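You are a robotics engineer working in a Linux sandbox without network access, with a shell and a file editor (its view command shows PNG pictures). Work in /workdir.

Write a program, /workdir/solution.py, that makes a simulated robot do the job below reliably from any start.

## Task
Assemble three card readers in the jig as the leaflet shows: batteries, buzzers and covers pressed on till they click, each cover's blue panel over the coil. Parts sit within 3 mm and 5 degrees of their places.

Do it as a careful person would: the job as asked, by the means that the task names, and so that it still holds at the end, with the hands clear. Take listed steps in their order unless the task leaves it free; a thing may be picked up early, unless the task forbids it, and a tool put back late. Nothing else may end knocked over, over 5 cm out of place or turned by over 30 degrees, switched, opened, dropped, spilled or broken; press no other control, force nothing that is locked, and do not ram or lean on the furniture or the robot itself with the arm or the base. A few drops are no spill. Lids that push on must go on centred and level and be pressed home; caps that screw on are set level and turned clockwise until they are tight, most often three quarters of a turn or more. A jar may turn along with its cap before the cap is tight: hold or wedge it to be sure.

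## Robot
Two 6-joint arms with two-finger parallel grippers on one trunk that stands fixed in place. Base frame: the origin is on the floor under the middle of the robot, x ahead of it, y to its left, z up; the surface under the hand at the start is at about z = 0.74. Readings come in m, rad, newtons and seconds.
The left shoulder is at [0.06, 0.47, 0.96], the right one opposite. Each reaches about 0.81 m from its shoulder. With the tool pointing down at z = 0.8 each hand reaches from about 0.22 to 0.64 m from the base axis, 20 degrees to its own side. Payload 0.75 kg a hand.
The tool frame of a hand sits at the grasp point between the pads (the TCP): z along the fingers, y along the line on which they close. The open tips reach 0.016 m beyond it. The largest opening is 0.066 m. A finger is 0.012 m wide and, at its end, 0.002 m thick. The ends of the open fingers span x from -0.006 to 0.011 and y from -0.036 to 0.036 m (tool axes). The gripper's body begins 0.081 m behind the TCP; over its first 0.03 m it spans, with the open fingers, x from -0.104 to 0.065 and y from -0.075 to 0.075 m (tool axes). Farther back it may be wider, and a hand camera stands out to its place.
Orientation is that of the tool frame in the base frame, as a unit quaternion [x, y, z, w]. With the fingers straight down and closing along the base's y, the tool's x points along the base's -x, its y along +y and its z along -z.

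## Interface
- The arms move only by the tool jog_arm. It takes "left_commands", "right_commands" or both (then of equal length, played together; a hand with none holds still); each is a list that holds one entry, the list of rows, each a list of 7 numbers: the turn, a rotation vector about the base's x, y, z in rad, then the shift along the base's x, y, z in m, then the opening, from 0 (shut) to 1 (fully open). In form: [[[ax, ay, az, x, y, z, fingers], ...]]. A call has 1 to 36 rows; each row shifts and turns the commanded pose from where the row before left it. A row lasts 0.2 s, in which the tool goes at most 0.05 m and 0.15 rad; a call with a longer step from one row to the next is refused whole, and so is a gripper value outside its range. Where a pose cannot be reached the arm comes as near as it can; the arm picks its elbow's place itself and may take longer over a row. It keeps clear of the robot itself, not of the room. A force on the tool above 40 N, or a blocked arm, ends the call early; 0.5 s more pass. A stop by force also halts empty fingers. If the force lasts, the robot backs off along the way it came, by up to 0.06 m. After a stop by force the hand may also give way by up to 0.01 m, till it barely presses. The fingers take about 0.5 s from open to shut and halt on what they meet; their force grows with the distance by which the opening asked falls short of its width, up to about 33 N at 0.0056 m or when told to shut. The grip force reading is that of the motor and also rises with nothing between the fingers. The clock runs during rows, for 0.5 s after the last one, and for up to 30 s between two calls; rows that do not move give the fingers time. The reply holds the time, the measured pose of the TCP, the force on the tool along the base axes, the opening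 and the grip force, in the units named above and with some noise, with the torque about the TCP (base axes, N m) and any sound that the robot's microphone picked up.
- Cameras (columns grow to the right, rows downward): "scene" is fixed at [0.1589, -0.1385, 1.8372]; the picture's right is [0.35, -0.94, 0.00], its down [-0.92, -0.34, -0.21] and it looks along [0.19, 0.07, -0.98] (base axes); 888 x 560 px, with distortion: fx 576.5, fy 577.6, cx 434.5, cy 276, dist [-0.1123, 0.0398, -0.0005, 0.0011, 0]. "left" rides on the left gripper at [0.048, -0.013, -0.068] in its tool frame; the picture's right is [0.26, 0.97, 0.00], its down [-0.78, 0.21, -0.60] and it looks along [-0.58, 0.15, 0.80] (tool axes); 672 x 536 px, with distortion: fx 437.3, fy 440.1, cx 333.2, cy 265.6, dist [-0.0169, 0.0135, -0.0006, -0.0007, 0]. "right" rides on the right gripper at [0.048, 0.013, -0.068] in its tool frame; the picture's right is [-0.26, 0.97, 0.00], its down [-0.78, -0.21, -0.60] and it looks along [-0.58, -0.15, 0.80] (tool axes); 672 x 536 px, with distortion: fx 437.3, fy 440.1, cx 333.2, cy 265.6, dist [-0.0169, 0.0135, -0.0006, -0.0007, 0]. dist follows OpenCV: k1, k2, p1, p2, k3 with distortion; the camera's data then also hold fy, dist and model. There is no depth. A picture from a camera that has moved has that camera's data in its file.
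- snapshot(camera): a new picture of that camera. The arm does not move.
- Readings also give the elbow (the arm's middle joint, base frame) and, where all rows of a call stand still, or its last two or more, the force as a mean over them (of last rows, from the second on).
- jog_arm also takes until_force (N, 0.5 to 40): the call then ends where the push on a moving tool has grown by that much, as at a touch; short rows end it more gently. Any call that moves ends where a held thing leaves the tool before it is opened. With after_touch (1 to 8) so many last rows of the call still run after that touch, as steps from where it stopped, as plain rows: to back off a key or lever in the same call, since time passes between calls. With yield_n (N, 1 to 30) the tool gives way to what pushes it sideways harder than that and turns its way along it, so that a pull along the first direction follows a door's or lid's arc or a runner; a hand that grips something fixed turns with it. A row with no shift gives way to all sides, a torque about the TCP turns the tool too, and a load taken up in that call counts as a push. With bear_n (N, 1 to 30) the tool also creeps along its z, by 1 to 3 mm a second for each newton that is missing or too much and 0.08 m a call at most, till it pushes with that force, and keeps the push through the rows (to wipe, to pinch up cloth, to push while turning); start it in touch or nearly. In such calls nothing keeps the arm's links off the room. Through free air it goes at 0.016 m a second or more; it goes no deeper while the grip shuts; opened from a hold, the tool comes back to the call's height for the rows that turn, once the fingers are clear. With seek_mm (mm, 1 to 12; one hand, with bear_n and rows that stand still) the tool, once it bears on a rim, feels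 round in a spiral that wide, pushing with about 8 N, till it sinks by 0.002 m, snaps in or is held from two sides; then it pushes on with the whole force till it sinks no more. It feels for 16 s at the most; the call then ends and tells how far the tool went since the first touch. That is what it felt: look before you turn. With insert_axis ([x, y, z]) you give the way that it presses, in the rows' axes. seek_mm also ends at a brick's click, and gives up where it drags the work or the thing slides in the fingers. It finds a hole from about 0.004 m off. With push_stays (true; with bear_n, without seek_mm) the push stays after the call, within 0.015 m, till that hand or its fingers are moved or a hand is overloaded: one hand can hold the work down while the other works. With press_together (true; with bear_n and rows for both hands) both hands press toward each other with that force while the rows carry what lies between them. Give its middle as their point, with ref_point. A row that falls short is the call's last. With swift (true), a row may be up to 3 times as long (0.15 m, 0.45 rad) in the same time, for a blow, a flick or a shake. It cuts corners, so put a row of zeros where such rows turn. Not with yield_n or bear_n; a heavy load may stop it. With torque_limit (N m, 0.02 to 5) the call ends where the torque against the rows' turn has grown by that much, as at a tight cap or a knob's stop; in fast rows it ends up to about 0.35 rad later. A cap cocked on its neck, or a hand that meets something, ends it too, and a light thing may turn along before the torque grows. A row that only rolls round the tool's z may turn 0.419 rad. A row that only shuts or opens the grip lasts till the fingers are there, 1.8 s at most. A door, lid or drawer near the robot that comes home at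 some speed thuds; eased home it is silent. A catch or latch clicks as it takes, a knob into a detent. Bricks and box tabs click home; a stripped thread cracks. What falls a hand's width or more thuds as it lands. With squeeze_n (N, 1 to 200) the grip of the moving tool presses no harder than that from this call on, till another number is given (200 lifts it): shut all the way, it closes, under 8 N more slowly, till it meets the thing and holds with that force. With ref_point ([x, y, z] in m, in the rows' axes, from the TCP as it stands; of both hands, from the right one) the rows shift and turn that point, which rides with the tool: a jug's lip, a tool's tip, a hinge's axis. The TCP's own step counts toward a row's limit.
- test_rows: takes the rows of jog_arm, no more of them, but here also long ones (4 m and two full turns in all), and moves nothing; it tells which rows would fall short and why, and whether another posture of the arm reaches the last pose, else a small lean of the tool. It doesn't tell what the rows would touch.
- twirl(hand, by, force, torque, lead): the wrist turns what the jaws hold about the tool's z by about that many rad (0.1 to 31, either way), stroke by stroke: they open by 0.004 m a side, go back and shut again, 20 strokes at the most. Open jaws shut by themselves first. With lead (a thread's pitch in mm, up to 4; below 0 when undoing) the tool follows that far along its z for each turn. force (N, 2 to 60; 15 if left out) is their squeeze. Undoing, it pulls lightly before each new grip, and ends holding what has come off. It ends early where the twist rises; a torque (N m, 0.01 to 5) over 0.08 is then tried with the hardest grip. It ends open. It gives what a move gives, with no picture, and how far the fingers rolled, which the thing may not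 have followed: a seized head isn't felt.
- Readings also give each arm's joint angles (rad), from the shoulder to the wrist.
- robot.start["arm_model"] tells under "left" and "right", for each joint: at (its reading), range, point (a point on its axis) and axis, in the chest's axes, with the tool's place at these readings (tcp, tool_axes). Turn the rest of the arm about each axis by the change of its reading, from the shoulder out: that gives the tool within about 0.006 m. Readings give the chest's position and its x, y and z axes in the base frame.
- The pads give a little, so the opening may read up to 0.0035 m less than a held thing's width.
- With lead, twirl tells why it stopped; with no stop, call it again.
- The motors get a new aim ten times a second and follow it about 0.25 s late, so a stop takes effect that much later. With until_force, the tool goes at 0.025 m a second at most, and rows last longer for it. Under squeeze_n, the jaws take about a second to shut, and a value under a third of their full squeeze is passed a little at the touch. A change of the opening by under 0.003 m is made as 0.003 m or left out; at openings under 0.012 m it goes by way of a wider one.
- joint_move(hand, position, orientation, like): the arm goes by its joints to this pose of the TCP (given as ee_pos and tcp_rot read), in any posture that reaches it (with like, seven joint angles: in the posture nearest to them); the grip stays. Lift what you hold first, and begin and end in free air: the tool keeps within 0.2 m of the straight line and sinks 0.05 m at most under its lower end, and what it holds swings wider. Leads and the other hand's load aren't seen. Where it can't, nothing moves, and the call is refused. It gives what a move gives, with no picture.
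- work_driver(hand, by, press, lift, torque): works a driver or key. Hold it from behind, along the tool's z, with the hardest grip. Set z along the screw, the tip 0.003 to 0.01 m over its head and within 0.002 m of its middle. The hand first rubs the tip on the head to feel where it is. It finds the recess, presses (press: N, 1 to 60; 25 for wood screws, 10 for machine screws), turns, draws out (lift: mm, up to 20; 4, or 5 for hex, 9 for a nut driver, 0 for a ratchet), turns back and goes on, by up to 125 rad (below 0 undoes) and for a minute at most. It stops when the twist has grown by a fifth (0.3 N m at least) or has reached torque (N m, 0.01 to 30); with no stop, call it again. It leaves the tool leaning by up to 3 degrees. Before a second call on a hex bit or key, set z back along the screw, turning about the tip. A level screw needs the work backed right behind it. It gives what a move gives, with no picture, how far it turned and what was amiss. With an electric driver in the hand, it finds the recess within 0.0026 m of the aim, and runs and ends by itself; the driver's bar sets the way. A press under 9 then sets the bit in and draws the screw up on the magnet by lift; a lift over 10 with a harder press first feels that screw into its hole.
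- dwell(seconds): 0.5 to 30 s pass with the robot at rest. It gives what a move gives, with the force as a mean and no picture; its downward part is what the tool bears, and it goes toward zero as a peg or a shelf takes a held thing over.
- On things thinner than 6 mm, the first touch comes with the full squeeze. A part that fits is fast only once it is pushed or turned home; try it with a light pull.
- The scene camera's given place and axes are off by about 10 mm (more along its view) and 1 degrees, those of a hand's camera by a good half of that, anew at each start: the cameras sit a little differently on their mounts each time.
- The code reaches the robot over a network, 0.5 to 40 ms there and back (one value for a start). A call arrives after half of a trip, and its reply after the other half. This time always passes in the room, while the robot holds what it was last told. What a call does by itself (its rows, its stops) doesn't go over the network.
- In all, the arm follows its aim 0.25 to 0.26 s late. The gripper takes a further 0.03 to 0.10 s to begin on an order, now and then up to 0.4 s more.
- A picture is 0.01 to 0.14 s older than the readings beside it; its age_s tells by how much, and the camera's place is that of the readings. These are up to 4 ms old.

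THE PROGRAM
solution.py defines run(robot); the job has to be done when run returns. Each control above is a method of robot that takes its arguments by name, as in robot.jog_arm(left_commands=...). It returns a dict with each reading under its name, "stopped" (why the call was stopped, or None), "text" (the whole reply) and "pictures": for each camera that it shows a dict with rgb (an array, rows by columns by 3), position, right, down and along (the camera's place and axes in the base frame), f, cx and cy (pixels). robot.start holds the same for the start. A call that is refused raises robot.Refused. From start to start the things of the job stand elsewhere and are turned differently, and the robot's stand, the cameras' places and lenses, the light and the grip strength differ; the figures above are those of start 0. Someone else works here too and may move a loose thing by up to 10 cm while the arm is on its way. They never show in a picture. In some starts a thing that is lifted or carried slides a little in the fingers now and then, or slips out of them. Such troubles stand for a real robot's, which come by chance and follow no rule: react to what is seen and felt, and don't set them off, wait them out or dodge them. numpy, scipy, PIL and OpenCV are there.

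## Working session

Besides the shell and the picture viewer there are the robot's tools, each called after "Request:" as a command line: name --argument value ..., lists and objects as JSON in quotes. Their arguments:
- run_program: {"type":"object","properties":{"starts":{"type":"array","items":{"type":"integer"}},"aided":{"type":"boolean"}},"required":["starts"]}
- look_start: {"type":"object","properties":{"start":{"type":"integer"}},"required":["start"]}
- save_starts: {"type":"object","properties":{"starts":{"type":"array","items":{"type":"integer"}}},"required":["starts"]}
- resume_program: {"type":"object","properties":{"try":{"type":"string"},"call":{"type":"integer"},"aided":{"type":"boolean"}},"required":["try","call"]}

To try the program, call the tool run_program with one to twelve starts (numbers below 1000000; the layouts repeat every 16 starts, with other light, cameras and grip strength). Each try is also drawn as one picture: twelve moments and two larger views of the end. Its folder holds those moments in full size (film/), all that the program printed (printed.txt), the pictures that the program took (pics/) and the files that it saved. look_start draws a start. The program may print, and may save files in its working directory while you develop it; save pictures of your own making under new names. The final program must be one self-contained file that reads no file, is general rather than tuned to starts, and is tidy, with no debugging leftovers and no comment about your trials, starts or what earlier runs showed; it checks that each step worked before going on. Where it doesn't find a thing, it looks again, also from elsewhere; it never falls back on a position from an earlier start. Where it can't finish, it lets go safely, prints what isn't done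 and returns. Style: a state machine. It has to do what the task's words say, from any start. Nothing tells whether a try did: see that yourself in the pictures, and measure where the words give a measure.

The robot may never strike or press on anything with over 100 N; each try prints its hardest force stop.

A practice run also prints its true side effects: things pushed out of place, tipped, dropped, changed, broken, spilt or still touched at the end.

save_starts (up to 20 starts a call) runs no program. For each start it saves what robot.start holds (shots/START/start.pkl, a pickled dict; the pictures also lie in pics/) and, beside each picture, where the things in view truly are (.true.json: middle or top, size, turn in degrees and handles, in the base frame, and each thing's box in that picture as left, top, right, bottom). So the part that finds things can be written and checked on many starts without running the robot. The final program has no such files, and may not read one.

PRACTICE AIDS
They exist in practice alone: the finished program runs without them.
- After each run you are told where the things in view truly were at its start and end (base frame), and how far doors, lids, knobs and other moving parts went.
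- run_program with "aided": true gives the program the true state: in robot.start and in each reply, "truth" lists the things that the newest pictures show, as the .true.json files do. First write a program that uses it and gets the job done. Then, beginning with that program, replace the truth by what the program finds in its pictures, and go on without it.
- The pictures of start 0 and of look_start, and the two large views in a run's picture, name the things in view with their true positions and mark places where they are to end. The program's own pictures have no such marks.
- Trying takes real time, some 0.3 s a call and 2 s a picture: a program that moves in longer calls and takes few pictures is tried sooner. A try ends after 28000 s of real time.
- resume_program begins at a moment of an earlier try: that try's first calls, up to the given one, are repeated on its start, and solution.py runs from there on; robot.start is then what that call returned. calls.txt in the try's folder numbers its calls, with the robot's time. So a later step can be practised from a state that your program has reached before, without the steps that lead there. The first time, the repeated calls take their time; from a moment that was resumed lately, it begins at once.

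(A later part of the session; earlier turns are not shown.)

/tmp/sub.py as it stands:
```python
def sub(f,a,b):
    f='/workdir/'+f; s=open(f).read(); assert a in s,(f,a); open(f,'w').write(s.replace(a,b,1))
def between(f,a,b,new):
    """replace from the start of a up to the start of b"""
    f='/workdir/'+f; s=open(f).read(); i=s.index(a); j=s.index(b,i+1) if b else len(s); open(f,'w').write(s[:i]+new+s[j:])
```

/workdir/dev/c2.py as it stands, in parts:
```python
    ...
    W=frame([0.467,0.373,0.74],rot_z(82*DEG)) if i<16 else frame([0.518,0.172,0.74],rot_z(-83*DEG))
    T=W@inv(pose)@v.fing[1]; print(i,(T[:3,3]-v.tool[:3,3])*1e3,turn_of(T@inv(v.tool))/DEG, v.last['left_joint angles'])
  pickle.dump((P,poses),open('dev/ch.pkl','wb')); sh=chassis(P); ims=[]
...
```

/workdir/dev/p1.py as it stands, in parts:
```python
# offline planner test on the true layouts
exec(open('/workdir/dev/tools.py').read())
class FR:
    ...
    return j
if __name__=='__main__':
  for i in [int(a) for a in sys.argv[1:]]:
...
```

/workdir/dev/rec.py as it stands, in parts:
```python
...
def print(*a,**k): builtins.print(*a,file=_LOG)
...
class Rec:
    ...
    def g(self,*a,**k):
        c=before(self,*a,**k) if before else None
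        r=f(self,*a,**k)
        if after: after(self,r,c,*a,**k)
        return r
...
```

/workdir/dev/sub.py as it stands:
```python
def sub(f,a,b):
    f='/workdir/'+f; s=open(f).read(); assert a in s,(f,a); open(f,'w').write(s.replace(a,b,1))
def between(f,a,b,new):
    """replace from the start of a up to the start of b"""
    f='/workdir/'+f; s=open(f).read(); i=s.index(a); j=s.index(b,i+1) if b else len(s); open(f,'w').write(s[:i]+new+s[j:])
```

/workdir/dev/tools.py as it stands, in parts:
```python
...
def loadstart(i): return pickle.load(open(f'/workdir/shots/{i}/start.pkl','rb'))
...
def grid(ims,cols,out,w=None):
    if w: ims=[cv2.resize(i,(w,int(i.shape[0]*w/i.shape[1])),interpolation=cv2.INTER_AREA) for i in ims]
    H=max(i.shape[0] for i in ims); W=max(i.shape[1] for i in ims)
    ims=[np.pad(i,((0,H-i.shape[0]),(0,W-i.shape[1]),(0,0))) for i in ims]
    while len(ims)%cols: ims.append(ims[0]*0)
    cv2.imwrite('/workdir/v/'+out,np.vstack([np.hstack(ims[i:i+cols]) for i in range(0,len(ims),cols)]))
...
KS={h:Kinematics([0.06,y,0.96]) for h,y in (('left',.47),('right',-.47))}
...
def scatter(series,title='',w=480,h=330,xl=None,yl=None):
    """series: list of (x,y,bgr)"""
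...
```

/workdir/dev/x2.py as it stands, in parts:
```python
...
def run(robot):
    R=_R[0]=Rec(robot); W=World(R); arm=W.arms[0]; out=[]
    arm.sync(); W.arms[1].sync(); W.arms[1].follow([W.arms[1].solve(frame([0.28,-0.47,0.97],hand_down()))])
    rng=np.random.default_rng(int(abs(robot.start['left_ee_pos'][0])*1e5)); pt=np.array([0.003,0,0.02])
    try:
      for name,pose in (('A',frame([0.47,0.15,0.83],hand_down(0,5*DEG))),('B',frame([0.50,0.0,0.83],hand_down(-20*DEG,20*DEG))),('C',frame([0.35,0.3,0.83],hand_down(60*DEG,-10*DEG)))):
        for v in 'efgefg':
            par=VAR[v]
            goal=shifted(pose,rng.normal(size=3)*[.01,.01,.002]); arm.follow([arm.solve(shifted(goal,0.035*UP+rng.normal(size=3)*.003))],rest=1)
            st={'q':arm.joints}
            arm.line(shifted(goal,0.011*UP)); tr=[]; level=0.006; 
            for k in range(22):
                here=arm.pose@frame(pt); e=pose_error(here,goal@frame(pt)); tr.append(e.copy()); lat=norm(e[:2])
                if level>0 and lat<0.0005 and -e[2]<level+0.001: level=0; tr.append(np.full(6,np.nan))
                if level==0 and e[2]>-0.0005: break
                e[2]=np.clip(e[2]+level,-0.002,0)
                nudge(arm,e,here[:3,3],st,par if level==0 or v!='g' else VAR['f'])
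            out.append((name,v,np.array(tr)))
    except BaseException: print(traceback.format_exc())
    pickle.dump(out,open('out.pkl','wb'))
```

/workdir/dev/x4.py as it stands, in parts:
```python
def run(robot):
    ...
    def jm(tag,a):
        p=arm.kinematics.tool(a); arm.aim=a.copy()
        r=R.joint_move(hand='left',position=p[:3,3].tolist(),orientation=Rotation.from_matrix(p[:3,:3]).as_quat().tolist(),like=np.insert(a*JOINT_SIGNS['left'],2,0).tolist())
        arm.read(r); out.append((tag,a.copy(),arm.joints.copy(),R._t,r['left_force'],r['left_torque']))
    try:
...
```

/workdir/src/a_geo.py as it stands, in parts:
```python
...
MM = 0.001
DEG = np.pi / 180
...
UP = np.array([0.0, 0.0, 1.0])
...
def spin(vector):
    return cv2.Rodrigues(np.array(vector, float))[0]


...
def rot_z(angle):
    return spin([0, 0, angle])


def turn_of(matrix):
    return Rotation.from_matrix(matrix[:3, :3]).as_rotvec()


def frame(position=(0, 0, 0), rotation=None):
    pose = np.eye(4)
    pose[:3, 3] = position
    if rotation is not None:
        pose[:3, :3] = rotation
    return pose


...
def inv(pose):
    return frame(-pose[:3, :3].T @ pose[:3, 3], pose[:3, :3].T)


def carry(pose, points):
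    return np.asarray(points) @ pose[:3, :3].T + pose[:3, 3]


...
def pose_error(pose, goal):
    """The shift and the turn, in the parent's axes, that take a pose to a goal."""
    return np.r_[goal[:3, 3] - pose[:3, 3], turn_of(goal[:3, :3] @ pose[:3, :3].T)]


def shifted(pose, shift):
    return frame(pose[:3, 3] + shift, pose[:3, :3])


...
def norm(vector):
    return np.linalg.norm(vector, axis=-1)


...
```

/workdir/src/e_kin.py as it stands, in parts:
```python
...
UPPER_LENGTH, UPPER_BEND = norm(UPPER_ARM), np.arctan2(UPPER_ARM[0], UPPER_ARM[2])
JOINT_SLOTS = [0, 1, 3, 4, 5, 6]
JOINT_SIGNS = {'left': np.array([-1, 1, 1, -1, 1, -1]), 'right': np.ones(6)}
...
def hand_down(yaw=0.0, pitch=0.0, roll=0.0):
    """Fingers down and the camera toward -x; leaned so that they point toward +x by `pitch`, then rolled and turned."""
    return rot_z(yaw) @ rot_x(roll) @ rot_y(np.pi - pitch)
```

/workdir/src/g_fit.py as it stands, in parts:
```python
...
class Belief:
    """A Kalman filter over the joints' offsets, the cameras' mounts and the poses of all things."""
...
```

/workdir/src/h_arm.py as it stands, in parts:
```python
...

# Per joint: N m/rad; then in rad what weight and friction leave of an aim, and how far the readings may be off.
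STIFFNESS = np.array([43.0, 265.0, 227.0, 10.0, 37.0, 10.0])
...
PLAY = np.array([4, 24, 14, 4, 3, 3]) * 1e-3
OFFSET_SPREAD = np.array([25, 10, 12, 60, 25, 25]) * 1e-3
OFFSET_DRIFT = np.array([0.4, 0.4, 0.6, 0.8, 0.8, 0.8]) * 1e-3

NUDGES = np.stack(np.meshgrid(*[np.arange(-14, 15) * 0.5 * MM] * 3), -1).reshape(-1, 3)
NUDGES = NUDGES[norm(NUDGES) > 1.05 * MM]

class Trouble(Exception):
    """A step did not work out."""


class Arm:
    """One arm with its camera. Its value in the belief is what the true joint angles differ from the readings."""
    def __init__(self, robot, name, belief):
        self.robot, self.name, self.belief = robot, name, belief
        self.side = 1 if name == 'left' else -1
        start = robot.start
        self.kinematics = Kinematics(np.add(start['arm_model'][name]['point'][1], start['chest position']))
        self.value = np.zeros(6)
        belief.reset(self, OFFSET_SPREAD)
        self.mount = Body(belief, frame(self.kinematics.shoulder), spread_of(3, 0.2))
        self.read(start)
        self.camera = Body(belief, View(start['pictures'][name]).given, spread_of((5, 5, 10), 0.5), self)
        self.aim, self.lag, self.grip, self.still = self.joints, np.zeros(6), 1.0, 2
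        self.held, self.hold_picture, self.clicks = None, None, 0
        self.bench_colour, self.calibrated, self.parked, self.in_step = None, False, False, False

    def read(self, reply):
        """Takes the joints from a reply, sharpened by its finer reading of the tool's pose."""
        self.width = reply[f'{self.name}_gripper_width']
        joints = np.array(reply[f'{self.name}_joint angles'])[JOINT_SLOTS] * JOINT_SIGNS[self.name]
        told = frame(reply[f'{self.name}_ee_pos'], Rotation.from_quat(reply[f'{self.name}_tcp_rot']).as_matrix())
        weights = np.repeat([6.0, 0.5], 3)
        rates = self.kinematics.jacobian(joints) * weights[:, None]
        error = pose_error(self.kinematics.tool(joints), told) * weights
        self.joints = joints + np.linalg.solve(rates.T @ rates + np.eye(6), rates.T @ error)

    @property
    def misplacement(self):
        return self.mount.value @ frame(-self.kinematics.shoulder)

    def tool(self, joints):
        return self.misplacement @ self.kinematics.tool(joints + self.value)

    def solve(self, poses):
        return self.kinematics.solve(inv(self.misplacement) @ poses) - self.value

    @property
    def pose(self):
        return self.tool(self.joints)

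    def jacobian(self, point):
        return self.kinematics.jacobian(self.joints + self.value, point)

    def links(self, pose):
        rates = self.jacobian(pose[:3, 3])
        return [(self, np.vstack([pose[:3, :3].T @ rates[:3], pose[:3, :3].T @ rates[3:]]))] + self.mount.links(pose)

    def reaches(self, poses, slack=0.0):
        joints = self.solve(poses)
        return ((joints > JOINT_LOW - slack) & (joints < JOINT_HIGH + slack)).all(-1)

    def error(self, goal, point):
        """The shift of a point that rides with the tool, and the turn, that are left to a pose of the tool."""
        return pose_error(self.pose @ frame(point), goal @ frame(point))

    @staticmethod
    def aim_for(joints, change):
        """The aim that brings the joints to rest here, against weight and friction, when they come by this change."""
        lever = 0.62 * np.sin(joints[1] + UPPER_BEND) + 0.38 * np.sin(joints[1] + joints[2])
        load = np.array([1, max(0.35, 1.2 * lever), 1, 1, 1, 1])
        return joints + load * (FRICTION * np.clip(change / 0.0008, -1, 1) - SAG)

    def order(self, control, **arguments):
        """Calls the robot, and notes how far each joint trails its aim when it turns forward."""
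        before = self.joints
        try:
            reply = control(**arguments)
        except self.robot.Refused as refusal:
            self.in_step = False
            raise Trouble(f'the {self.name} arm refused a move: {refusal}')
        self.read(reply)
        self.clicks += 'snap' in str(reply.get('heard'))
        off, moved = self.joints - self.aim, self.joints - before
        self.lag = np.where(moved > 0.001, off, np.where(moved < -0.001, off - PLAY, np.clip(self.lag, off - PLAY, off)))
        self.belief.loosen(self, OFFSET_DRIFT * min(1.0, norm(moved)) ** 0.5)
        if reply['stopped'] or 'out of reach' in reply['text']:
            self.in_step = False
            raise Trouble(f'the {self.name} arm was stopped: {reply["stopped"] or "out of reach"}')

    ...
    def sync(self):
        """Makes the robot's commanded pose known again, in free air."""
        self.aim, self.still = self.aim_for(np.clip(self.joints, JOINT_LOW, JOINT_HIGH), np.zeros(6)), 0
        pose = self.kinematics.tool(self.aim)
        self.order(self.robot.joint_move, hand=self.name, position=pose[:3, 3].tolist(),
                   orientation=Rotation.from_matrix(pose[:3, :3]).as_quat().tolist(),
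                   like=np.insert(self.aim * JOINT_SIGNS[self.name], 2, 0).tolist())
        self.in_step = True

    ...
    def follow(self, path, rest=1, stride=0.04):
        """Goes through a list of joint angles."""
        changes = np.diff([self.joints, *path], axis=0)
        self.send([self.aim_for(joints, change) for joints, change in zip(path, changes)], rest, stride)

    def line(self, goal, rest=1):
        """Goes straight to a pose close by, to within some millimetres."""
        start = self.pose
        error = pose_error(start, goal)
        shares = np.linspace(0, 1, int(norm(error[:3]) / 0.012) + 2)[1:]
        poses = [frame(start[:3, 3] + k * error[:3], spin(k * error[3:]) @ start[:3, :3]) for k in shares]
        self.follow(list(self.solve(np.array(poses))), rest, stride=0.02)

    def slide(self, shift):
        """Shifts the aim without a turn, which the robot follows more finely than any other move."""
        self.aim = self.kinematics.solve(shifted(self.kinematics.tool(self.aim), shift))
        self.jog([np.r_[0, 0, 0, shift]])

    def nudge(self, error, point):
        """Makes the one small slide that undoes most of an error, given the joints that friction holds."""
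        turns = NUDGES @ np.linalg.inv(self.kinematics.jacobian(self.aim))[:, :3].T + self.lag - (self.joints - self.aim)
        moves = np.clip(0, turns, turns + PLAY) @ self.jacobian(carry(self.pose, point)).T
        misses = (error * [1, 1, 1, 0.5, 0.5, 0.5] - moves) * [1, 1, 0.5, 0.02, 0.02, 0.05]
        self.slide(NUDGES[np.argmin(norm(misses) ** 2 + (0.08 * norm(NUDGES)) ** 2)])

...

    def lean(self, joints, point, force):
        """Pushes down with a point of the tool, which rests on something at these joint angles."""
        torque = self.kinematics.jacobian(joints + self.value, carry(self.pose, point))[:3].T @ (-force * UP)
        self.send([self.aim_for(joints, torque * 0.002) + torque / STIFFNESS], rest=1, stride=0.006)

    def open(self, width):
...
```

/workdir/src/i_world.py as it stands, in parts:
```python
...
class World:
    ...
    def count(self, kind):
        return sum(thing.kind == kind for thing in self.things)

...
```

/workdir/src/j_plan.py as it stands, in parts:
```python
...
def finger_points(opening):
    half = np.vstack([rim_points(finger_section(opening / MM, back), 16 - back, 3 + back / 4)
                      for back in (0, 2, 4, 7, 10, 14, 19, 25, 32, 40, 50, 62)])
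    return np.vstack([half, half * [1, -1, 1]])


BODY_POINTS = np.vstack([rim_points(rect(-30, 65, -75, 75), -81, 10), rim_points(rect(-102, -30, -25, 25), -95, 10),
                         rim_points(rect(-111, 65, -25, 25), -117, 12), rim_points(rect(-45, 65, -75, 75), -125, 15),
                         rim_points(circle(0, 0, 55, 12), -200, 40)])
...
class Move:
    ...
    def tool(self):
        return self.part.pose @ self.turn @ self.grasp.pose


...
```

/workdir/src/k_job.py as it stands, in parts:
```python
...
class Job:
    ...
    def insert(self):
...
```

```bash
cd /workdir && cat > dev/r8.py <<'E'
exec(open('/workdir/dev/rp.py').read())
A=[m for m in pickle.load(open('/workdir/dev/mot12.pkl','rb')) if not m['stopped'] and m['rows']>=4 and m['state']!='recover']
ims=[]
q=np.array([m['q'] for m in A]); d=(q-np.array([m['aim'] for m in A]))*1e3; tau=np.array([m['tau'] for m in A]); run=np.array([int(m['run'][-1]) for m in A])
dq=np.array([m['path'][-1]-m['path'][max(0,len(m['path'])-6)] for m in A])*1e3
l1=0.62*np.sin(q[:,1]+UPPER_BEND)+0.38*np.sin(q[:,1]+q[:,2]); l2=np.sin(q[:,1]+q[:,2]); l4=np.sin(q[:,1]+q[:,2]+q[:,4])
for j,x in ((0,l1),(1,l1),(2,l2),(3,q[:,3]),(4,l4),(5,q[:,5])):
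    p=dq[:,j]>25; n=dq[:,j]<-25-20*(j==1)
    ims.append(scatter([(x[p],d[p,j],(0,0,255)),(x[n],d[n,j],(255,0,0))],'joint %d d red=moved+ blue=moved-'%j))
    for k in (p,n):
        c=np.polyfit(x[k],d[k,j],1); print(j,k.sum(),c,'mean',d[k,j].mean(),'res',(d[k,j]-np.polyval(c,x[k])).std(),[np.round(np.median((d[:,j]-np.polyval(c,x))[k&(run==r)]),1) for r in (0,4,7,8)])
grid(ims,3,'a.png')
E
python3 dev/r8.py; cat > dev/r9.py <<'E'
exec(open('/workdir/dev/rp.py').read())
rows=pickle.load(open('dev/edge.pkl','rb'))
fing=finger_points(0.066)
for T in sorted(rows,key=lambda T:T[1,3])[::3]:
    P=carry(T,np.vstack([BODY_POINTS,fing])); q=KS['left'].solve(T); out=[]
    for top in (0.83,0.85,0.87,0.9):
        k=P[:,2]<top; out.append(P[k,0].min() if k.any() else np.nan)
    print('%.3f %.3f %.3f'%tuple(T[:3,3]),'elbow %.2f'%q[2],'minx below .83 .85 .87 .9:',np.round(out,3),'all %.3f'%P[:,0].min(), 'd_base %.3f'%norm(P[:,:2]-[0.06,0.47]).min())
E
python3 dev/r9.py
```

```text
0 92 [ 7.079 -4.956] mean -0.2023353692266386 res 3.6939708056563183 [np.float64(0.3), np.float64(-0.3), np.float64(0.4), np.float64(-2.5)]
0 106 [-3.617  2.311] mean -0.18620854051342647 res 3.0565222891314408 [np.float64(-0.9), np.float64(1.5), np.float64(-0.2), np.float64(-0.2)]
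1 145 [-2.548  7.893] mean 5.717402645265531 res 7.2474988012500825 [np.float64(0.4), np.float64(0.8), np.float64(-0.9), np.float64(-0.5)]
1 192 [36.097  6.766] mean 30.93164602950765 res 5.081737745653257 [np.float64(-0.4), np.float64(0.5), np.float64(0.3), np.float64(-2.1)]
2 109 [-6.553  7.488] mean 1.5721593762744088 res 8.40886464299784 [np.float64(-0.5), np.float64(-1.3), np.float64(1.4), np.float64(-2.3)]
2 136 [12.15   6.731] mean 18.011229064076467 res 13.268375441021474 [np.float64(-4.4), np.float64(-1.0), np.float64(4.1), np.float64(-5.5)]
3 69 [ 2.696 -3.943] mean -3.4471454732809477 res 4.227139996204267 [np.float64(0.1), np.float64(-1.0), np.float64(0.9), np.float64(-2.5)]
3 71 [4.939 2.959] mean 2.5115480199360265 res 6.3343792931198495 [np.float64(-3.6), np.float64(0.7), np.float64(-1.1), np.float64(1.1)]
4 206 [ 1.046 -5.375] mean -5.315782758951956 res 6.493765508814781 [np.float64(2.9), np.float64(1.3), np.float64(-3.3), np.float64(0.8)]
4 108 [-1.452  1.685] mean 1.5344124451427563 res 7.595831678778429 [np.float64(-0.4), np.float64(-0.5), np.float64(-1.1), np.float64(3.3)]
5 136 [ 0.077 -4.467] mean -4.412125138408851 res 7.353887760489943 [np.float64(1.6), np.float64(2.3), np.float64(-1.8), np.float64(4.0)]
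5 130 [-1.643 -0.698] mean 0.8538851509069635 res 6.459378505754845 [np.float64(-2.8), np.float64(2.6), np.float64(-0.6), np.float64(1.5)]
0.245 0.020 0.773 elbow 1.42 minx below .83 .85 .87 .9: [0.181 0.142 0.142 0.14 ] all 0.140 d_base 0.404
0.254 0.041 0.763 elbow 1.65 minx below .83 .85 .87 .9: [0.188 0.158 0.158 0.156] all 0.156 d_base 0.394
0.229 0.064 0.815 elbow 1.91 minx below .83 .85 .87 .9: [0.185 0.174 0.167 0.117] all 0.107 d_base 0.319
0.237 0.080 0.793 elbow 1.50 minx below .83 .85 .87 .9: [0.181 0.176 0.163 0.161] all 0.161 d_base 0.366
0.221 0.094 0.827 elbow 1.68 minx below .83 .85 .87 .9: [0.181 0.174 0.167 0.163] all 0.131 d_base 0.351
0.221 0.106 0.833 elbow 2.02 minx below .83 .85 .87 .9: [0.18  0.17  0.16  0.154] all 0.114 d_base 0.311
0.225 0.115 0.831 elbow 1.50 minx below .83 .85 .87 .9: [0.182 0.172 0.162 0.147] all 0.146 d_base 0.347
0.213 0.122 0.789 elbow 1.96 minx below .83 .85 .87 .9: [0.185 0.183 0.183 0.14 ] all 0.140 d_base 0.298
0.257 0.150 0.765 elbow 2.08 minx below .83 .85 .87 .9: [0.221 0.171 0.171 0.163] all 0.163 d_base 0.265
0.257 0.164 0.756 elbow 1.99 minx below .83 .85 .87 .9: [0.144 0.144 0.136 0.136] all 0.136 d_base 0.288
0.218 0.173 0.829 elbow 2.07 minx below .83 .85 .87 .9: [0.186 0.168 0.149 0.083] all 0.083 d_base 0.259
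0.241 0.187 0.795 elbow 2.23 minx below .83 .85 .87 .9: [0.182 0.176 0.176 0.161] all 0.158 d_base 0.215
0.225 0.210 0.827 elbow 2.13 minx below .83 .85 .87 .9: [0.187 0.17  0.152 0.11 ] all 0.109 d_base 0.228
0.229 0.215 0.763 elbow 2.12 minx below .83 .85 .87 .9: [0.182 0.175 0.146 0.146] all 0.146 d_base 0.245
0.246 0.223 0.800 elbow 2.11 minx below .83 .85 .87 .9: [0.183 0.175 0.156 0.156] all 0.145 d_base 0.227
0.196 0.226 0.814 elbow 2.12 minx below .83 .85 .87 .9: [0.18 0.18 0.18 0.18] all 0.180 d_base 0.210
0.251 0.238 0.756 elbow 2.23 minx below .83 .85 .87 .9: [0.188 0.162 0.162 0.162] all 0.162 d_base 0.227
0.229 0.258 0.820 elbow 2.32 minx below .83 .85 .87 .9: [0.182 0.174 0.162 0.147] all 0.142 d_base 0.180
0.217 0.278 0.839 elbow 2.06 minx below .83 .85 .87 .9: [0.181 0.177 0.174 0.171] all 0.150 d_base 0.232
0.217 0.284 0.831 elbow 2.47 minx below .83 .85 .87 .9: [0.181 0.172 0.163 0.157] all 0.111 d_base 0.168
0.226 0.304 0.830 elbow 2.72 minx below .83 .85 .87 .9: [0.182 0.169 0.156 0.118] all 0.111 d_base 0.122
0.236 0.311 0.767 elbow 2.56 minx below .83 .85 .87 .9: [0.205 0.158 0.158 0.155] all 0.155 d_base 0.134
0.226 0.321 0.796 elbow 2.57 minx below .83 .85 .87 .9: [0.186 0.178 0.178 0.133] all 0.133 d_base 0.137
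0.255 0.330 0.758 elbow 2.51 minx below .83 .85 .87 .9: [0.19  0.166 0.166 0.165] all 0.165 d_base 0.156
0.218 0.352 0.835 elbow 2.65 minx below .83 .85 .87 .9: [0.179 0.171 0.165 0.156] all 0.129 d_base 0.116
0.236 0.374 0.829 elbow 2.72 minx below .83 .85 .87 .9: [0.202 0.177 0.114 0.114] all 0.096 d_base 0.103
0.207 0.385 0.836 elbow 2.61 minx below .83 .85 .87 .9: [0.179 0.177 0.175 0.172] all 0.138 d_base 0.086
0.236 0.392 0.796 elbow 2.60 minx below .83 .85 .87 .9: [0.183 0.173 0.173 0.16 ] all 0.157 d_base 0.121
0.290 0.403 0.835 elbow 2.79 minx below .83 .85 .87 .9: [0.257 0.234 0.18  0.167] all 0.163 d_base 0.106
0.234 0.414 0.776 elbow 2.63 minx below .83 .85 .87 .9: [0.181 0.181 0.144 0.144] all 0.144 d_base 0.111
0.243 0.430 0.785 elbow 2.71 minx below .83 .85 .87 .9: [0.185 0.179 0.143 0.143] all 0.142 d_base 0.101
0.241 0.435 0.801 elbow 2.71 minx below .83 .85 .87 .9: [0.188 0.179 0.179 0.163] all 0.163 d_base 0.108
0.253 0.448 0.767 elbow 2.59 minx below .83 .85 .87 .9: [0.18  0.178 0.178 0.178] all 0.178 d_base 0.122
0.224 0.470 0.779 elbow 2.51 minx below .83 .85 .87 .9: [0.18  0.178 0.175 0.175] all 0.175 d_base 0.123
0.201 0.486 0.787 elbow 2.61 minx below .83 .85 .87 .9: [0.18  0.18  0.18  0.154] all 0.154 d_base 0.110
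0.260 0.499 0.761 elbow 2.60 minx below .83 .85 .87 .9: [0.178 0.178 0.174 0.174] all 0.174 d_base 0.127
0.241 0.502 0.760 elbow 2.76 minx below .83 .85 .87 .9: [0.186 0.14  0.14  0.138] all 0.138 d_base 0.079
0.231 0.513 0.837 elbow 2.70 minx below .83 .85 .87 .9: [0.195 0.185 0.177 0.165] all 0.143 d_base 0.099
0.246 0.522 0.774 elbow 2.75 minx below .83 .85 .87 .9: [0.178 0.178 0.161 0.151] all 0.151 d_base 0.097
0.231 0.535 0.795 elbow 2.62 minx below .83 .85 .87 .9: [0.182 0.176 0.173 0.157] all 0.157 d_base 0.108
0.234 0.542 0.764 elbow 2.69 minx below .83 .85 .87 .9: [0.182 0.14  0.14  0.14 ] all 0.140 d_base 0.094
0.217 0.561 0.841 elbow 2.78 minx below .83 .85 .87 .9: [0.18  0.17  0.155 0.149] all 0.110 d_base 0.066
0.225 0.583 0.829 elbow 2.74 minx below .83 .85 .87 .9: [0.182 0.172 0.162 0.146] all 0.145 d_base 0.087
```

View /workdir/v/a.png

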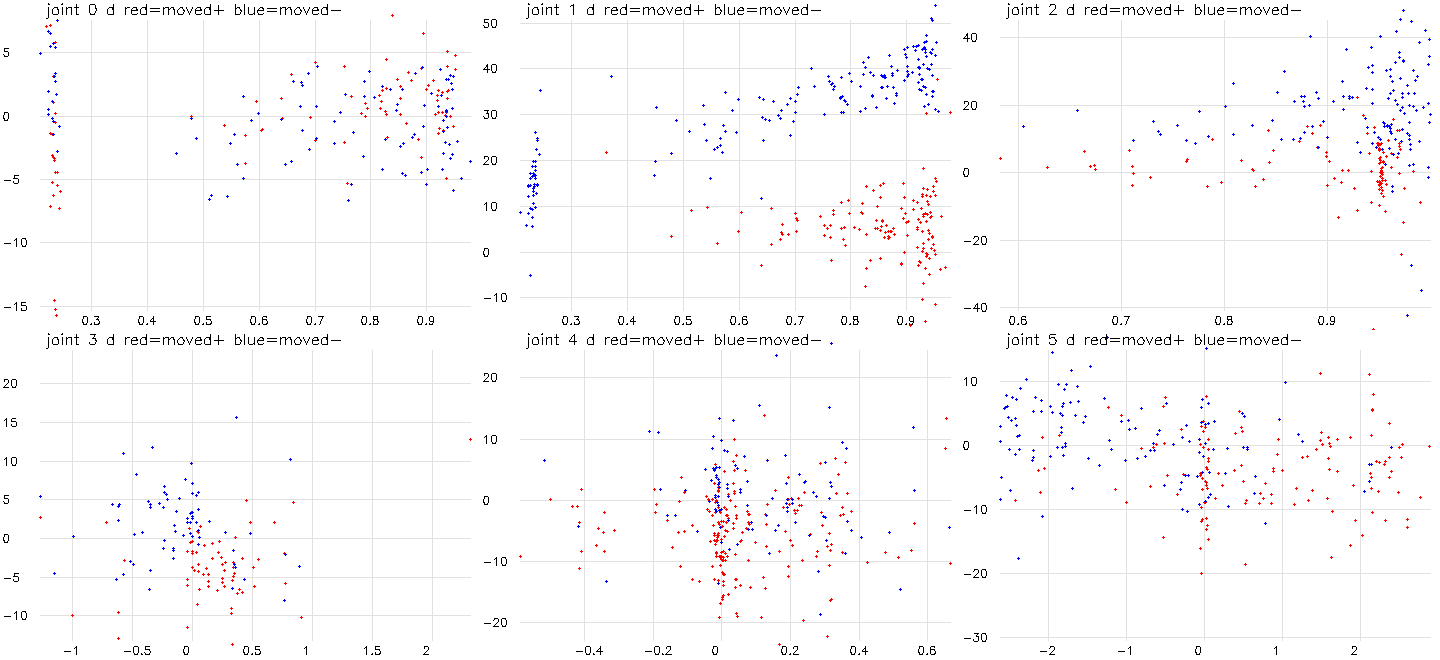

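```bash
cd /workdir && cat > dev/r10.py <<'E'
exec(open('/workdir/dev/rp.py').read())
A=pickle.load(open('/workdir/dev/mot12.pkl','rb'))
def lever(q): return 0.62*np.sin(q[1]+UPPER_BEND)+0.38*np.sin(q[1]+q[2])
def true_aim(m):
    t=m['tau']; return m['q']-np.array([0,5+7.5*(t[1]+0.3+1.2*lever(m['q'])),7.5+8.8*t[2],40*t[3],17*t[4]-1,40*t[5]])*1e-3
ims=[]
for run,h in (('012_start4','left'),('012_start4','right'),('012_start7','right')):
    B=[m for m in A if m['run']==run and m['h']==h and m['state'] in('grip','approach','bring','preview','survey')]; K=KS[h]
    E=np.array([pose_error(K.tool(m['aim']),K.tool(true_aim(m))) for m in B])*1e3; n=np.arange(len(B))
    cols=[(0,0,255),(0,160,0),(255,0,0)]
    ims.append(scatter([(n,E[:,k],cols[k]) for k in range(3)],run+h+' pos xyz=rgb',w=750,h=300)); ims.append(scatter([(n,E[:,3+k],cols[k]) for k in range(3)],'rot',w=750,h=300))
grid(ims,2,'a.png')
E
python3 dev/r10.py
```

```text
(no output)
```

View /workdir/v/a.png

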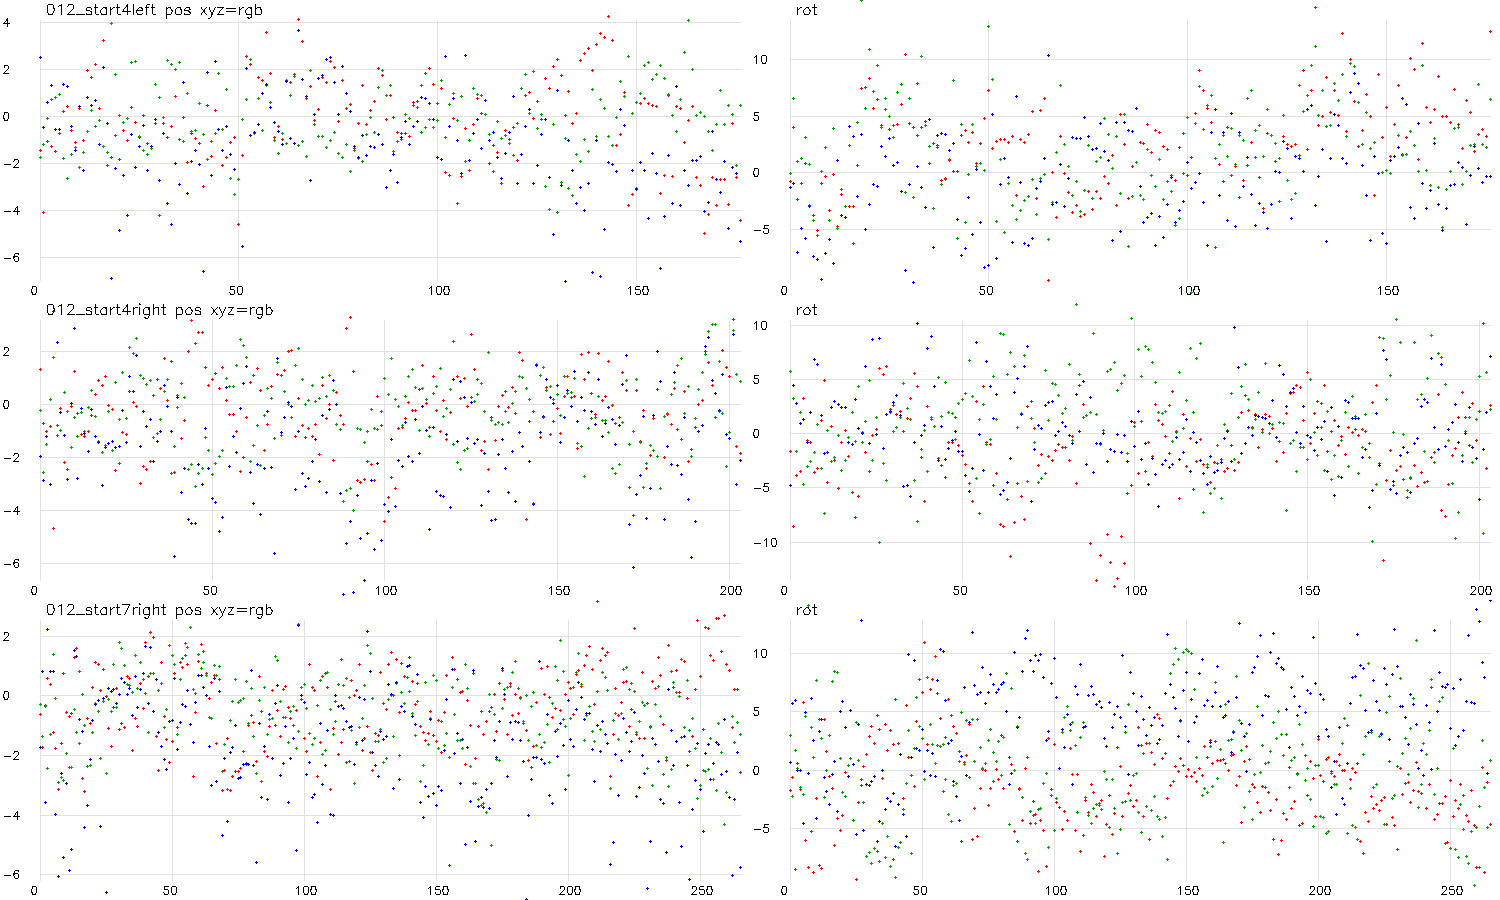

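```bash
cd /workdir
python3 - <<'E'
exec(open('dev/sub.py').read())
f='src/h_arm.py'
between(f,"# Per joint: N m/rad","OFFSET_SPREAD","""# Per joint: N m/rad; then in rad the reading less the aim in a forward turn, the play that friction leaves from there
# to a backward turn, without load and what the arm's weight adds, and how far the readings may be off.
STIFFNESS = np.array([43.0, 265.0, 227.0, 10.0, 37.0, 10.0])
LAG = np.array([-2.5, 5.5, 0, -2.5, -4.5, -2]) * 1e-3
PLAY = np.array([4.5, 1.5, 15, 4.5, 6.5, 3.5]) * 1e-3
PLAY_BY_WEIGHT = np.array([0, 36, 0, 0, 0, 0]) * 1e-3
""")
between(f,"NUDGES = np.stack","\n\nclass Trouble","""# The joints whose torque shows how much of their play is open: the torque in a forward turn, and rad per N m.
FELT = [1, 2, 4]
FORWARD_TORQUE = np.array([-0.3, -0.8, -0.2])
TORQUE_BY_WEIGHT = np.array([-1.2, 0, 0])
GIVE = np.array([7.5, 8.8, 17]) * 1e-3

NUDGES = np.stack(np.meshgrid(*[np.arange(-14, 15) * 0.5 * MM] * 3), -1).reshape(-1, 3)
NUDGES = NUDGES[norm(NUDGES) > 1.05 * MM]


def weight_share(joints):
    \"\"\"How much of its greatest torque the arm's weight puts on the shoulder.\"\"\"
    return max(0.2, 0.62 * np.sin(joints[1] + UPPER_BEND) + 0.38 * np.sin(joints[1] + joints[2]))


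def play_at(joints):
    return PLAY + PLAY_BY_WEIGHT * weight_share(joints)


def aim_for(joints, change):
    \"\"\"The aim that brings the joints to rest here, against weight and friction, when they come by this change.\"\"\"
    return joints - LAG - play_at(joints) * np.clip(0.5 - change / 0.0016, 0, 1)
""")
sub(f,"self.aim, self.lag, self.grip, self.still = self.joints, np.zeros(6), 1.0, 2","self.aim, self.slack, self.grip, self.still = self.joints, PLAY / 2, 1.0, 2")
sub(f,'''"""Takes the joints from a reply, sharpened by its finer reading of the tool's pose."""''','''"""Takes the joints from a reply, sharpened by its finer reading of the tool's pose, and their torques."""''')
sub(f,"""rates.T @ error)

    @property
    def misplacement""","""rates.T @ error)
        rates, force = self.kinematics.jacobian(joints), reply[f'{self.name}_force']
        torque = reply[f'{self.name}_torque'] - np.linalg.lstsq(rates[3:, 3:].T, rates[:3, 3:].T @ force, 0.05)[0]
        self.torques = (rates.T @ np.r_[force, torque])[FELT] - FORWARD_TORQUE - TORQUE_BY_WEIGHT * weight_share(joints)

    @property
    def borne(self):
        \"\"\"The force with which something holds the sinking tool up.\"\"\"
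        wrist = self.kinematics.links(self.joints)[1][3]
        return -self.torques[0] / norm((wrist - self.kinematics.shoulder)[:2])

    @property
    def outward(self):
        return rot_z(self.joints[0])[:, 0]

    @property
    def misplacement""")
between(f,"    @staticmethod\n    def aim_for","    def order","")
sub(f,'"""Calls the robot, and notes how far each joint trails its aim when it turns forward."""\n        before = self.joints','"""Calls the robot, and notes how far each aim must go forward before its joint follows."""\n        before = self.joints')
between(f,"        off, moved = self.joints - self.aim","        self.belief.loosen","""        moved, play = self.joints - before, play_at(self.joints)
        reckoned = np.clip(self.slack + moved - (self.aim - self.sent), 0, play)
        self.slack, self.sent = np.where(np.abs(moved) > 0.0008 + play / 10, play * (moved < 0), reckoned), self.aim
        self.slack[FELT] += np.where(np.abs(moved[FELT]) > 0.006, 0.2, 0.6) * (GIVE * self.torques - self.slack[FELT])
        self.slack = np.clip(self.slack, 0, play)
""")
sub(f,"self.aim, self.slack, self.grip, self.still = self.joints, PLAY / 2, 1.0, 2","self.aim, self.sent, self.slack, self.grip, self.still = self.joints, self.joints, PLAY / 2, 1.0, 2")
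s=open(f).read().replace('self.aim_for(','aim_for('); open(f,'w').write(s)
between(f,"    def nudge","    def lean",'''    def nudge(self, error, point, room):
        """Makes the one small slide that undoes most of an error, given the joints that friction holds.

        The tool may sink by `room`. The shoulder is kept ready to sink, for taking up its play would turn the hand."""
        changes = NUDGES @ np.linalg.inv(self.kinematics.jacobian(self.aim))[:, :3].T
        turns = np.clip(0, changes - self.slack, changes - self.slack + play_at(self.joints))
        moves = turns @ self.jacobian(carry(self.pose, point)).T
        misses = (error * [1, 1, 1, 0.5, 0.5, 0.5] - moves) * [1, 1, PAR['z'], 0.02, 0.02, 0.05]
        costs = np.c_[misses, PAR['deep'] * np.maximum(-moves[:, 2] - room, 0), PAR['slack'] * (self.slack - changes + turns)[:, 1],
                      PAR['ridge'] * changes]
        self.slide(NUDGES[np.argmin(norm(costs))])

    def lower(self, goal, point, stride, tolerance=np.inf, steer_to=-np.inf, slant=0.0):
        """Sinks in small steps to a pose, or till the tool rests on something. Returns the height left.

        While it is over `steer_to` above the pose, it steers a point that rides with the tool to within `tolerance`."""
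        stalls, idle, error = 0, 0, self.error(goal, point)
        for _ in range(30):
            height = -error[2]
            down = height < 0.6 * MM
            idle += down
            if down and (norm(error[:2]) < tolerance or idle > PAR['idle']):
                break
            drop = 0 if down else np.clip(PAR['share'] * height, np.clip(height, 1.2 * MM, 2 * MM), stride)
            error[:3] -= slant * max(height - drop, 0) * self.outward
            error *= height > steer_to and not stalls
            error[2] = -drop
            self.nudge(error, point, np.clip(height, 0, 1.5 * stride) + PAR['under'] * MM)
            error = self.error(goal, point)
            stalls = stalls + 1 if not down and height + error[2] < 0.3 * drop and self.borne > 1.5 else 0
            if stalls >= 2 or self.borne > 5:
                self.slide(np.clip(self.borne - 1, 1.2, 6) * MM * UP)
                break
        return -error[2]

    def line_up(self, goal, point, tolerance):
        """Comes down to a pose in free air, with a point that rides with the tool this close to its plumb line.

        It comes from the shoulder's side, since the arm cannot draw in finely without sinking."""
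        for attempt in range(3):
            error = self.error(goal, point)
            turned = norm(error[3:] * [0.025, 0.025, 0.055]) > tolerance * (1 + attempt)
            sink = self.jacobian(carry(self.pose, point))[:3, 2]
            needed = max(-error[:3] @ self.outward - tolerance, 0) * abs(sink[2] / min(sink @ self.outward, -0.03))
            if turned or norm(error[:2]) > 5 * MM or needed + error[2] > 2 * MM or error[2] < -18 * MM:
                height = np.clip(-error[2] - 4 * MM, 8 * MM, 12 * MM)
                self.line(shifted(goal, height * UP - PAR['in'] * MM * self.outward))
            left = self.lower(goal, point, PAR['stride'] * MM, tolerance, slant=PAR['slant'])
            if norm(self.error(goal, point)[:2]) < tolerance * (1.5 + attempt) or left > MM:
                break
        return left

''')
sub(f,"class Trouble","PAR = dict(z=0.3, deep=1.5, slack=0.2, ridge=0.03, idle=3, share=0.5, under=0.5, stride=4, slant=0.2, **{'in': 3})\n\n\nclass Trouble")
E
cat > dev/simarm.py <<'E'
# crude local model of the arm for controller tuning
exec(open('/workdir/dev/tools.py').read())
class Refused(Exception): pass
class Sim:
    Refused=Refused
    def __init__(s,seed):
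        s.start=loadstart(6); s.K=KS['left']; s.rng=np.random.default_rng(seed); s.q=np.array(s.start['left_joint angles'])[JOINT_SLOTS]*JOINT_SIGNS['left']
        s.cmd=s.K.tool(s.q); s.used=s.cmd.copy(); s.a=s.q.copy(); s.n=0; s.floor=-1; s.F=0; s.off=np.eye(3); s.Rc=s.cmd[:3,:3]; s.low=1
    def tick(s):
        r=s.rng
        if norm(turn_of(s.cmd[:3,:3]@s.used[:3,:3].T))>0.009: s.used[:3,:3]=spin(r.normal(size=3)*0.003)@s.cmd[:3,:3]; s.used[:3,3]=s.cmd[:3,3]+r.normal(size=3)*.0003
        if norm(s.cmd[:3,3]-s.used[:3,3])>0.001: s.used[:3,3]=s.cmd[:3,3]+r.normal(size=3)*.0003
        else: return
        s.a=s.K.solve(s.used)+r.normal(size=6)*[.4,.6,1.,.5,1.,.5]*1e-3
    def settle(s):
        l=weight_share(s.q); s.lo=np.array([-2.5,5.5,0,-2.5,-4.5,-2])*1e-3; s.pl=np.array([5,1.5+36*l,15.5,4.5,6.5,4])*1e-3
        new=np.clip(s.q,s.a+s.lo,s.a+s.lo+s.pl); s.q=new; s.low=min(s.low,s.K.tool(new)[2,3])
    def reply(s):
        r=s.rng; s.n+=1; s.q=s.q+0.015*(s.a+s.lo+s.pl/2-s.q)+r.normal(size=6)*1e-4
        sl=s.q-s.a-s.lo; t=np.zeros(6); t[FELT]=sl[FELT]/GIVE+FORWARD_TORQUE+TORQUE_BY_WEIGHT*weight_share(s.q)
        J=s.K.jacobian(s.q); F=np.linalg.solve(J.T,t)[:3]+r.normal(size=3)*.45; T=np.linalg.solve(J[3:,3:].T,t[3:])+r.normal(size=3)*.025; P=s.K.tool(s.q)
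        return {'left_gripper_width':.066,'left_joint angles':np.insert(s.q*JOINT_SIGNS['left'],2,0),'left_ee_pos':P[:3,3]+r.normal(size=3)*1e-4,'left_tcp_rot':Rotation.from_matrix(P[:3,:3]).as_quat(),'left_force':F,'left_torque':T,'stopped':None,'text':''}
    def joint_move(s,hand,position,orientation,like):
        s.cmd=frame(position,Rotation.from_quat(orientation).as_matrix()); s.tick(); s.settle(); return s.reply()
    def jog_arm(s,left_commands):
        for w in left_commands[0]:
            w=np.array(w); s.cmd=frame(s.cmd[:3,3]+w[3:6],spin(w[:3])@s.cmd[:3,:3]); s.tick(); s.settle()
        return s.reply()
POSES={'S':frame([0.50,0.01,0.83],hand_down(-45*DEG,28*DEG)),'M':frame([0.49,0.12,0.80],hand_down(-20*DEG,8*DEG)),'N':frame([0.38,0.27,0.79],hand_down(60*DEG,0))}
exec(open('/workdir/dev/trial.py').read())
def score(n=40,show=True):
    tot=0
    for name,pose in POSES.items():
        S=Sim(1); arm=Arm(S,'left',Belief()); arm.sync(); rng=np.random.default_rng(2)
        D=[trial(arm,pose,rng,lambda:S.n) for k in range(n)]; tot+=summary(name+' %.2f'%arm.joints[2],D,show)
    return tot
if __name__=='__main__': print(score())
E
cat > dev/trial.py <<'E'
def trial(arm,pose,rng,count):
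    pt=np.array([0.003,0,0.02]); goal=shifted(pose,rng.normal(size=3)*[.008,.008,.002]); trace=[]
    arm.follow([arm.solve(shifted(goal,0.06*UP+rng.normal(size=3)*.02*[1,1,0]-0.03*arm.outward)),arm.solve(shifted(goal,0.035*UP+rng.normal(size=3)*.003))],rest=1)
    old=arm.read; phase=[0]; n0=count()
    def read(r): old(r); trace.append(np.r_[phase[0],arm.error(goal,pt),arm.outward[:2],arm.borne])
    arm.read=read
    arm.line_up(shifted(goal,11*MM*UP),pt,MM); phase[0]=1
    goal=shifted(goal,rng.normal(size=3)*0.6*MM)
    arm.line_up(shifted(goal,8*MM*UP),pt,0.5*MM); gate=arm.error(shifted(goal,8*MM*UP),pt); phase[0]=2
    left=arm.lower(goal,pt,2*MM,steer_to=4.5*MM); del arm.read
    return dict(n=count()-n0,gate=gate,trace=np.array(trace),left=left)
def summary(name,D,show=True):
    n=np.array([d['n'] for d in D]); g=np.array([d['gate'] for d in D])*1e3; rim=[]; low=[]; end=[]
    for d in D:
        t=d['trace']; h=-t[:,3]*1e3; low.append(h[t[:,0]<2].min()); k=np.flatnonzero(h<5)[0] if (h<5).any() else -1; rim.append(norm(t[k,1:3])*1e3); end.append(norm(t[-1,1:3])*1e3)
    p=lambda x:'%.2f/%.2f'%(np.mean(x),np.percentile(x,95))
    if show: print(name,'calls',p(n),'gate',p(norm(g[:,:2])),'rim',p(rim),'end',p(end),'lowest %.1f/%.1f'%(np.mean(low),np.min(low)),'yaw %.1f'%g[:,5].std(),'left>1:',sum(d['left']>MM for d in D))
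    return 0.02*n.mean()+np.sqrt(np.mean(np.square(rim)))+0.3*np.mean(end)+np.mean(np.maximum(6.5-np.array(low),0))
E
time python3 dev/simarm.py
```

```text
S 1.04 calls 44.62/105.10 gate 1.11/3.22 rim 1.75/5.54 end 2.43/5.54 lowest 6.5/3.2 yaw 3.8 left>1: 11
M 1.20 calls 33.58/75.15 gate 1.06/3.60 rim 1.76/5.70 end 2.17/5.70 lowest 6.3/4.4 yaw 3.2 left>1: 8
N 1.97 calls 20.43/34.20 gate 0.83/2.69 rim 0.73/1.62 end 1.05/2.58 lowest 7.0/5.0 yaw 3.2 left>1: 0
10.64590829667467
real	0m29.653s
user	0m20.587s
sys	0m9.228s
```

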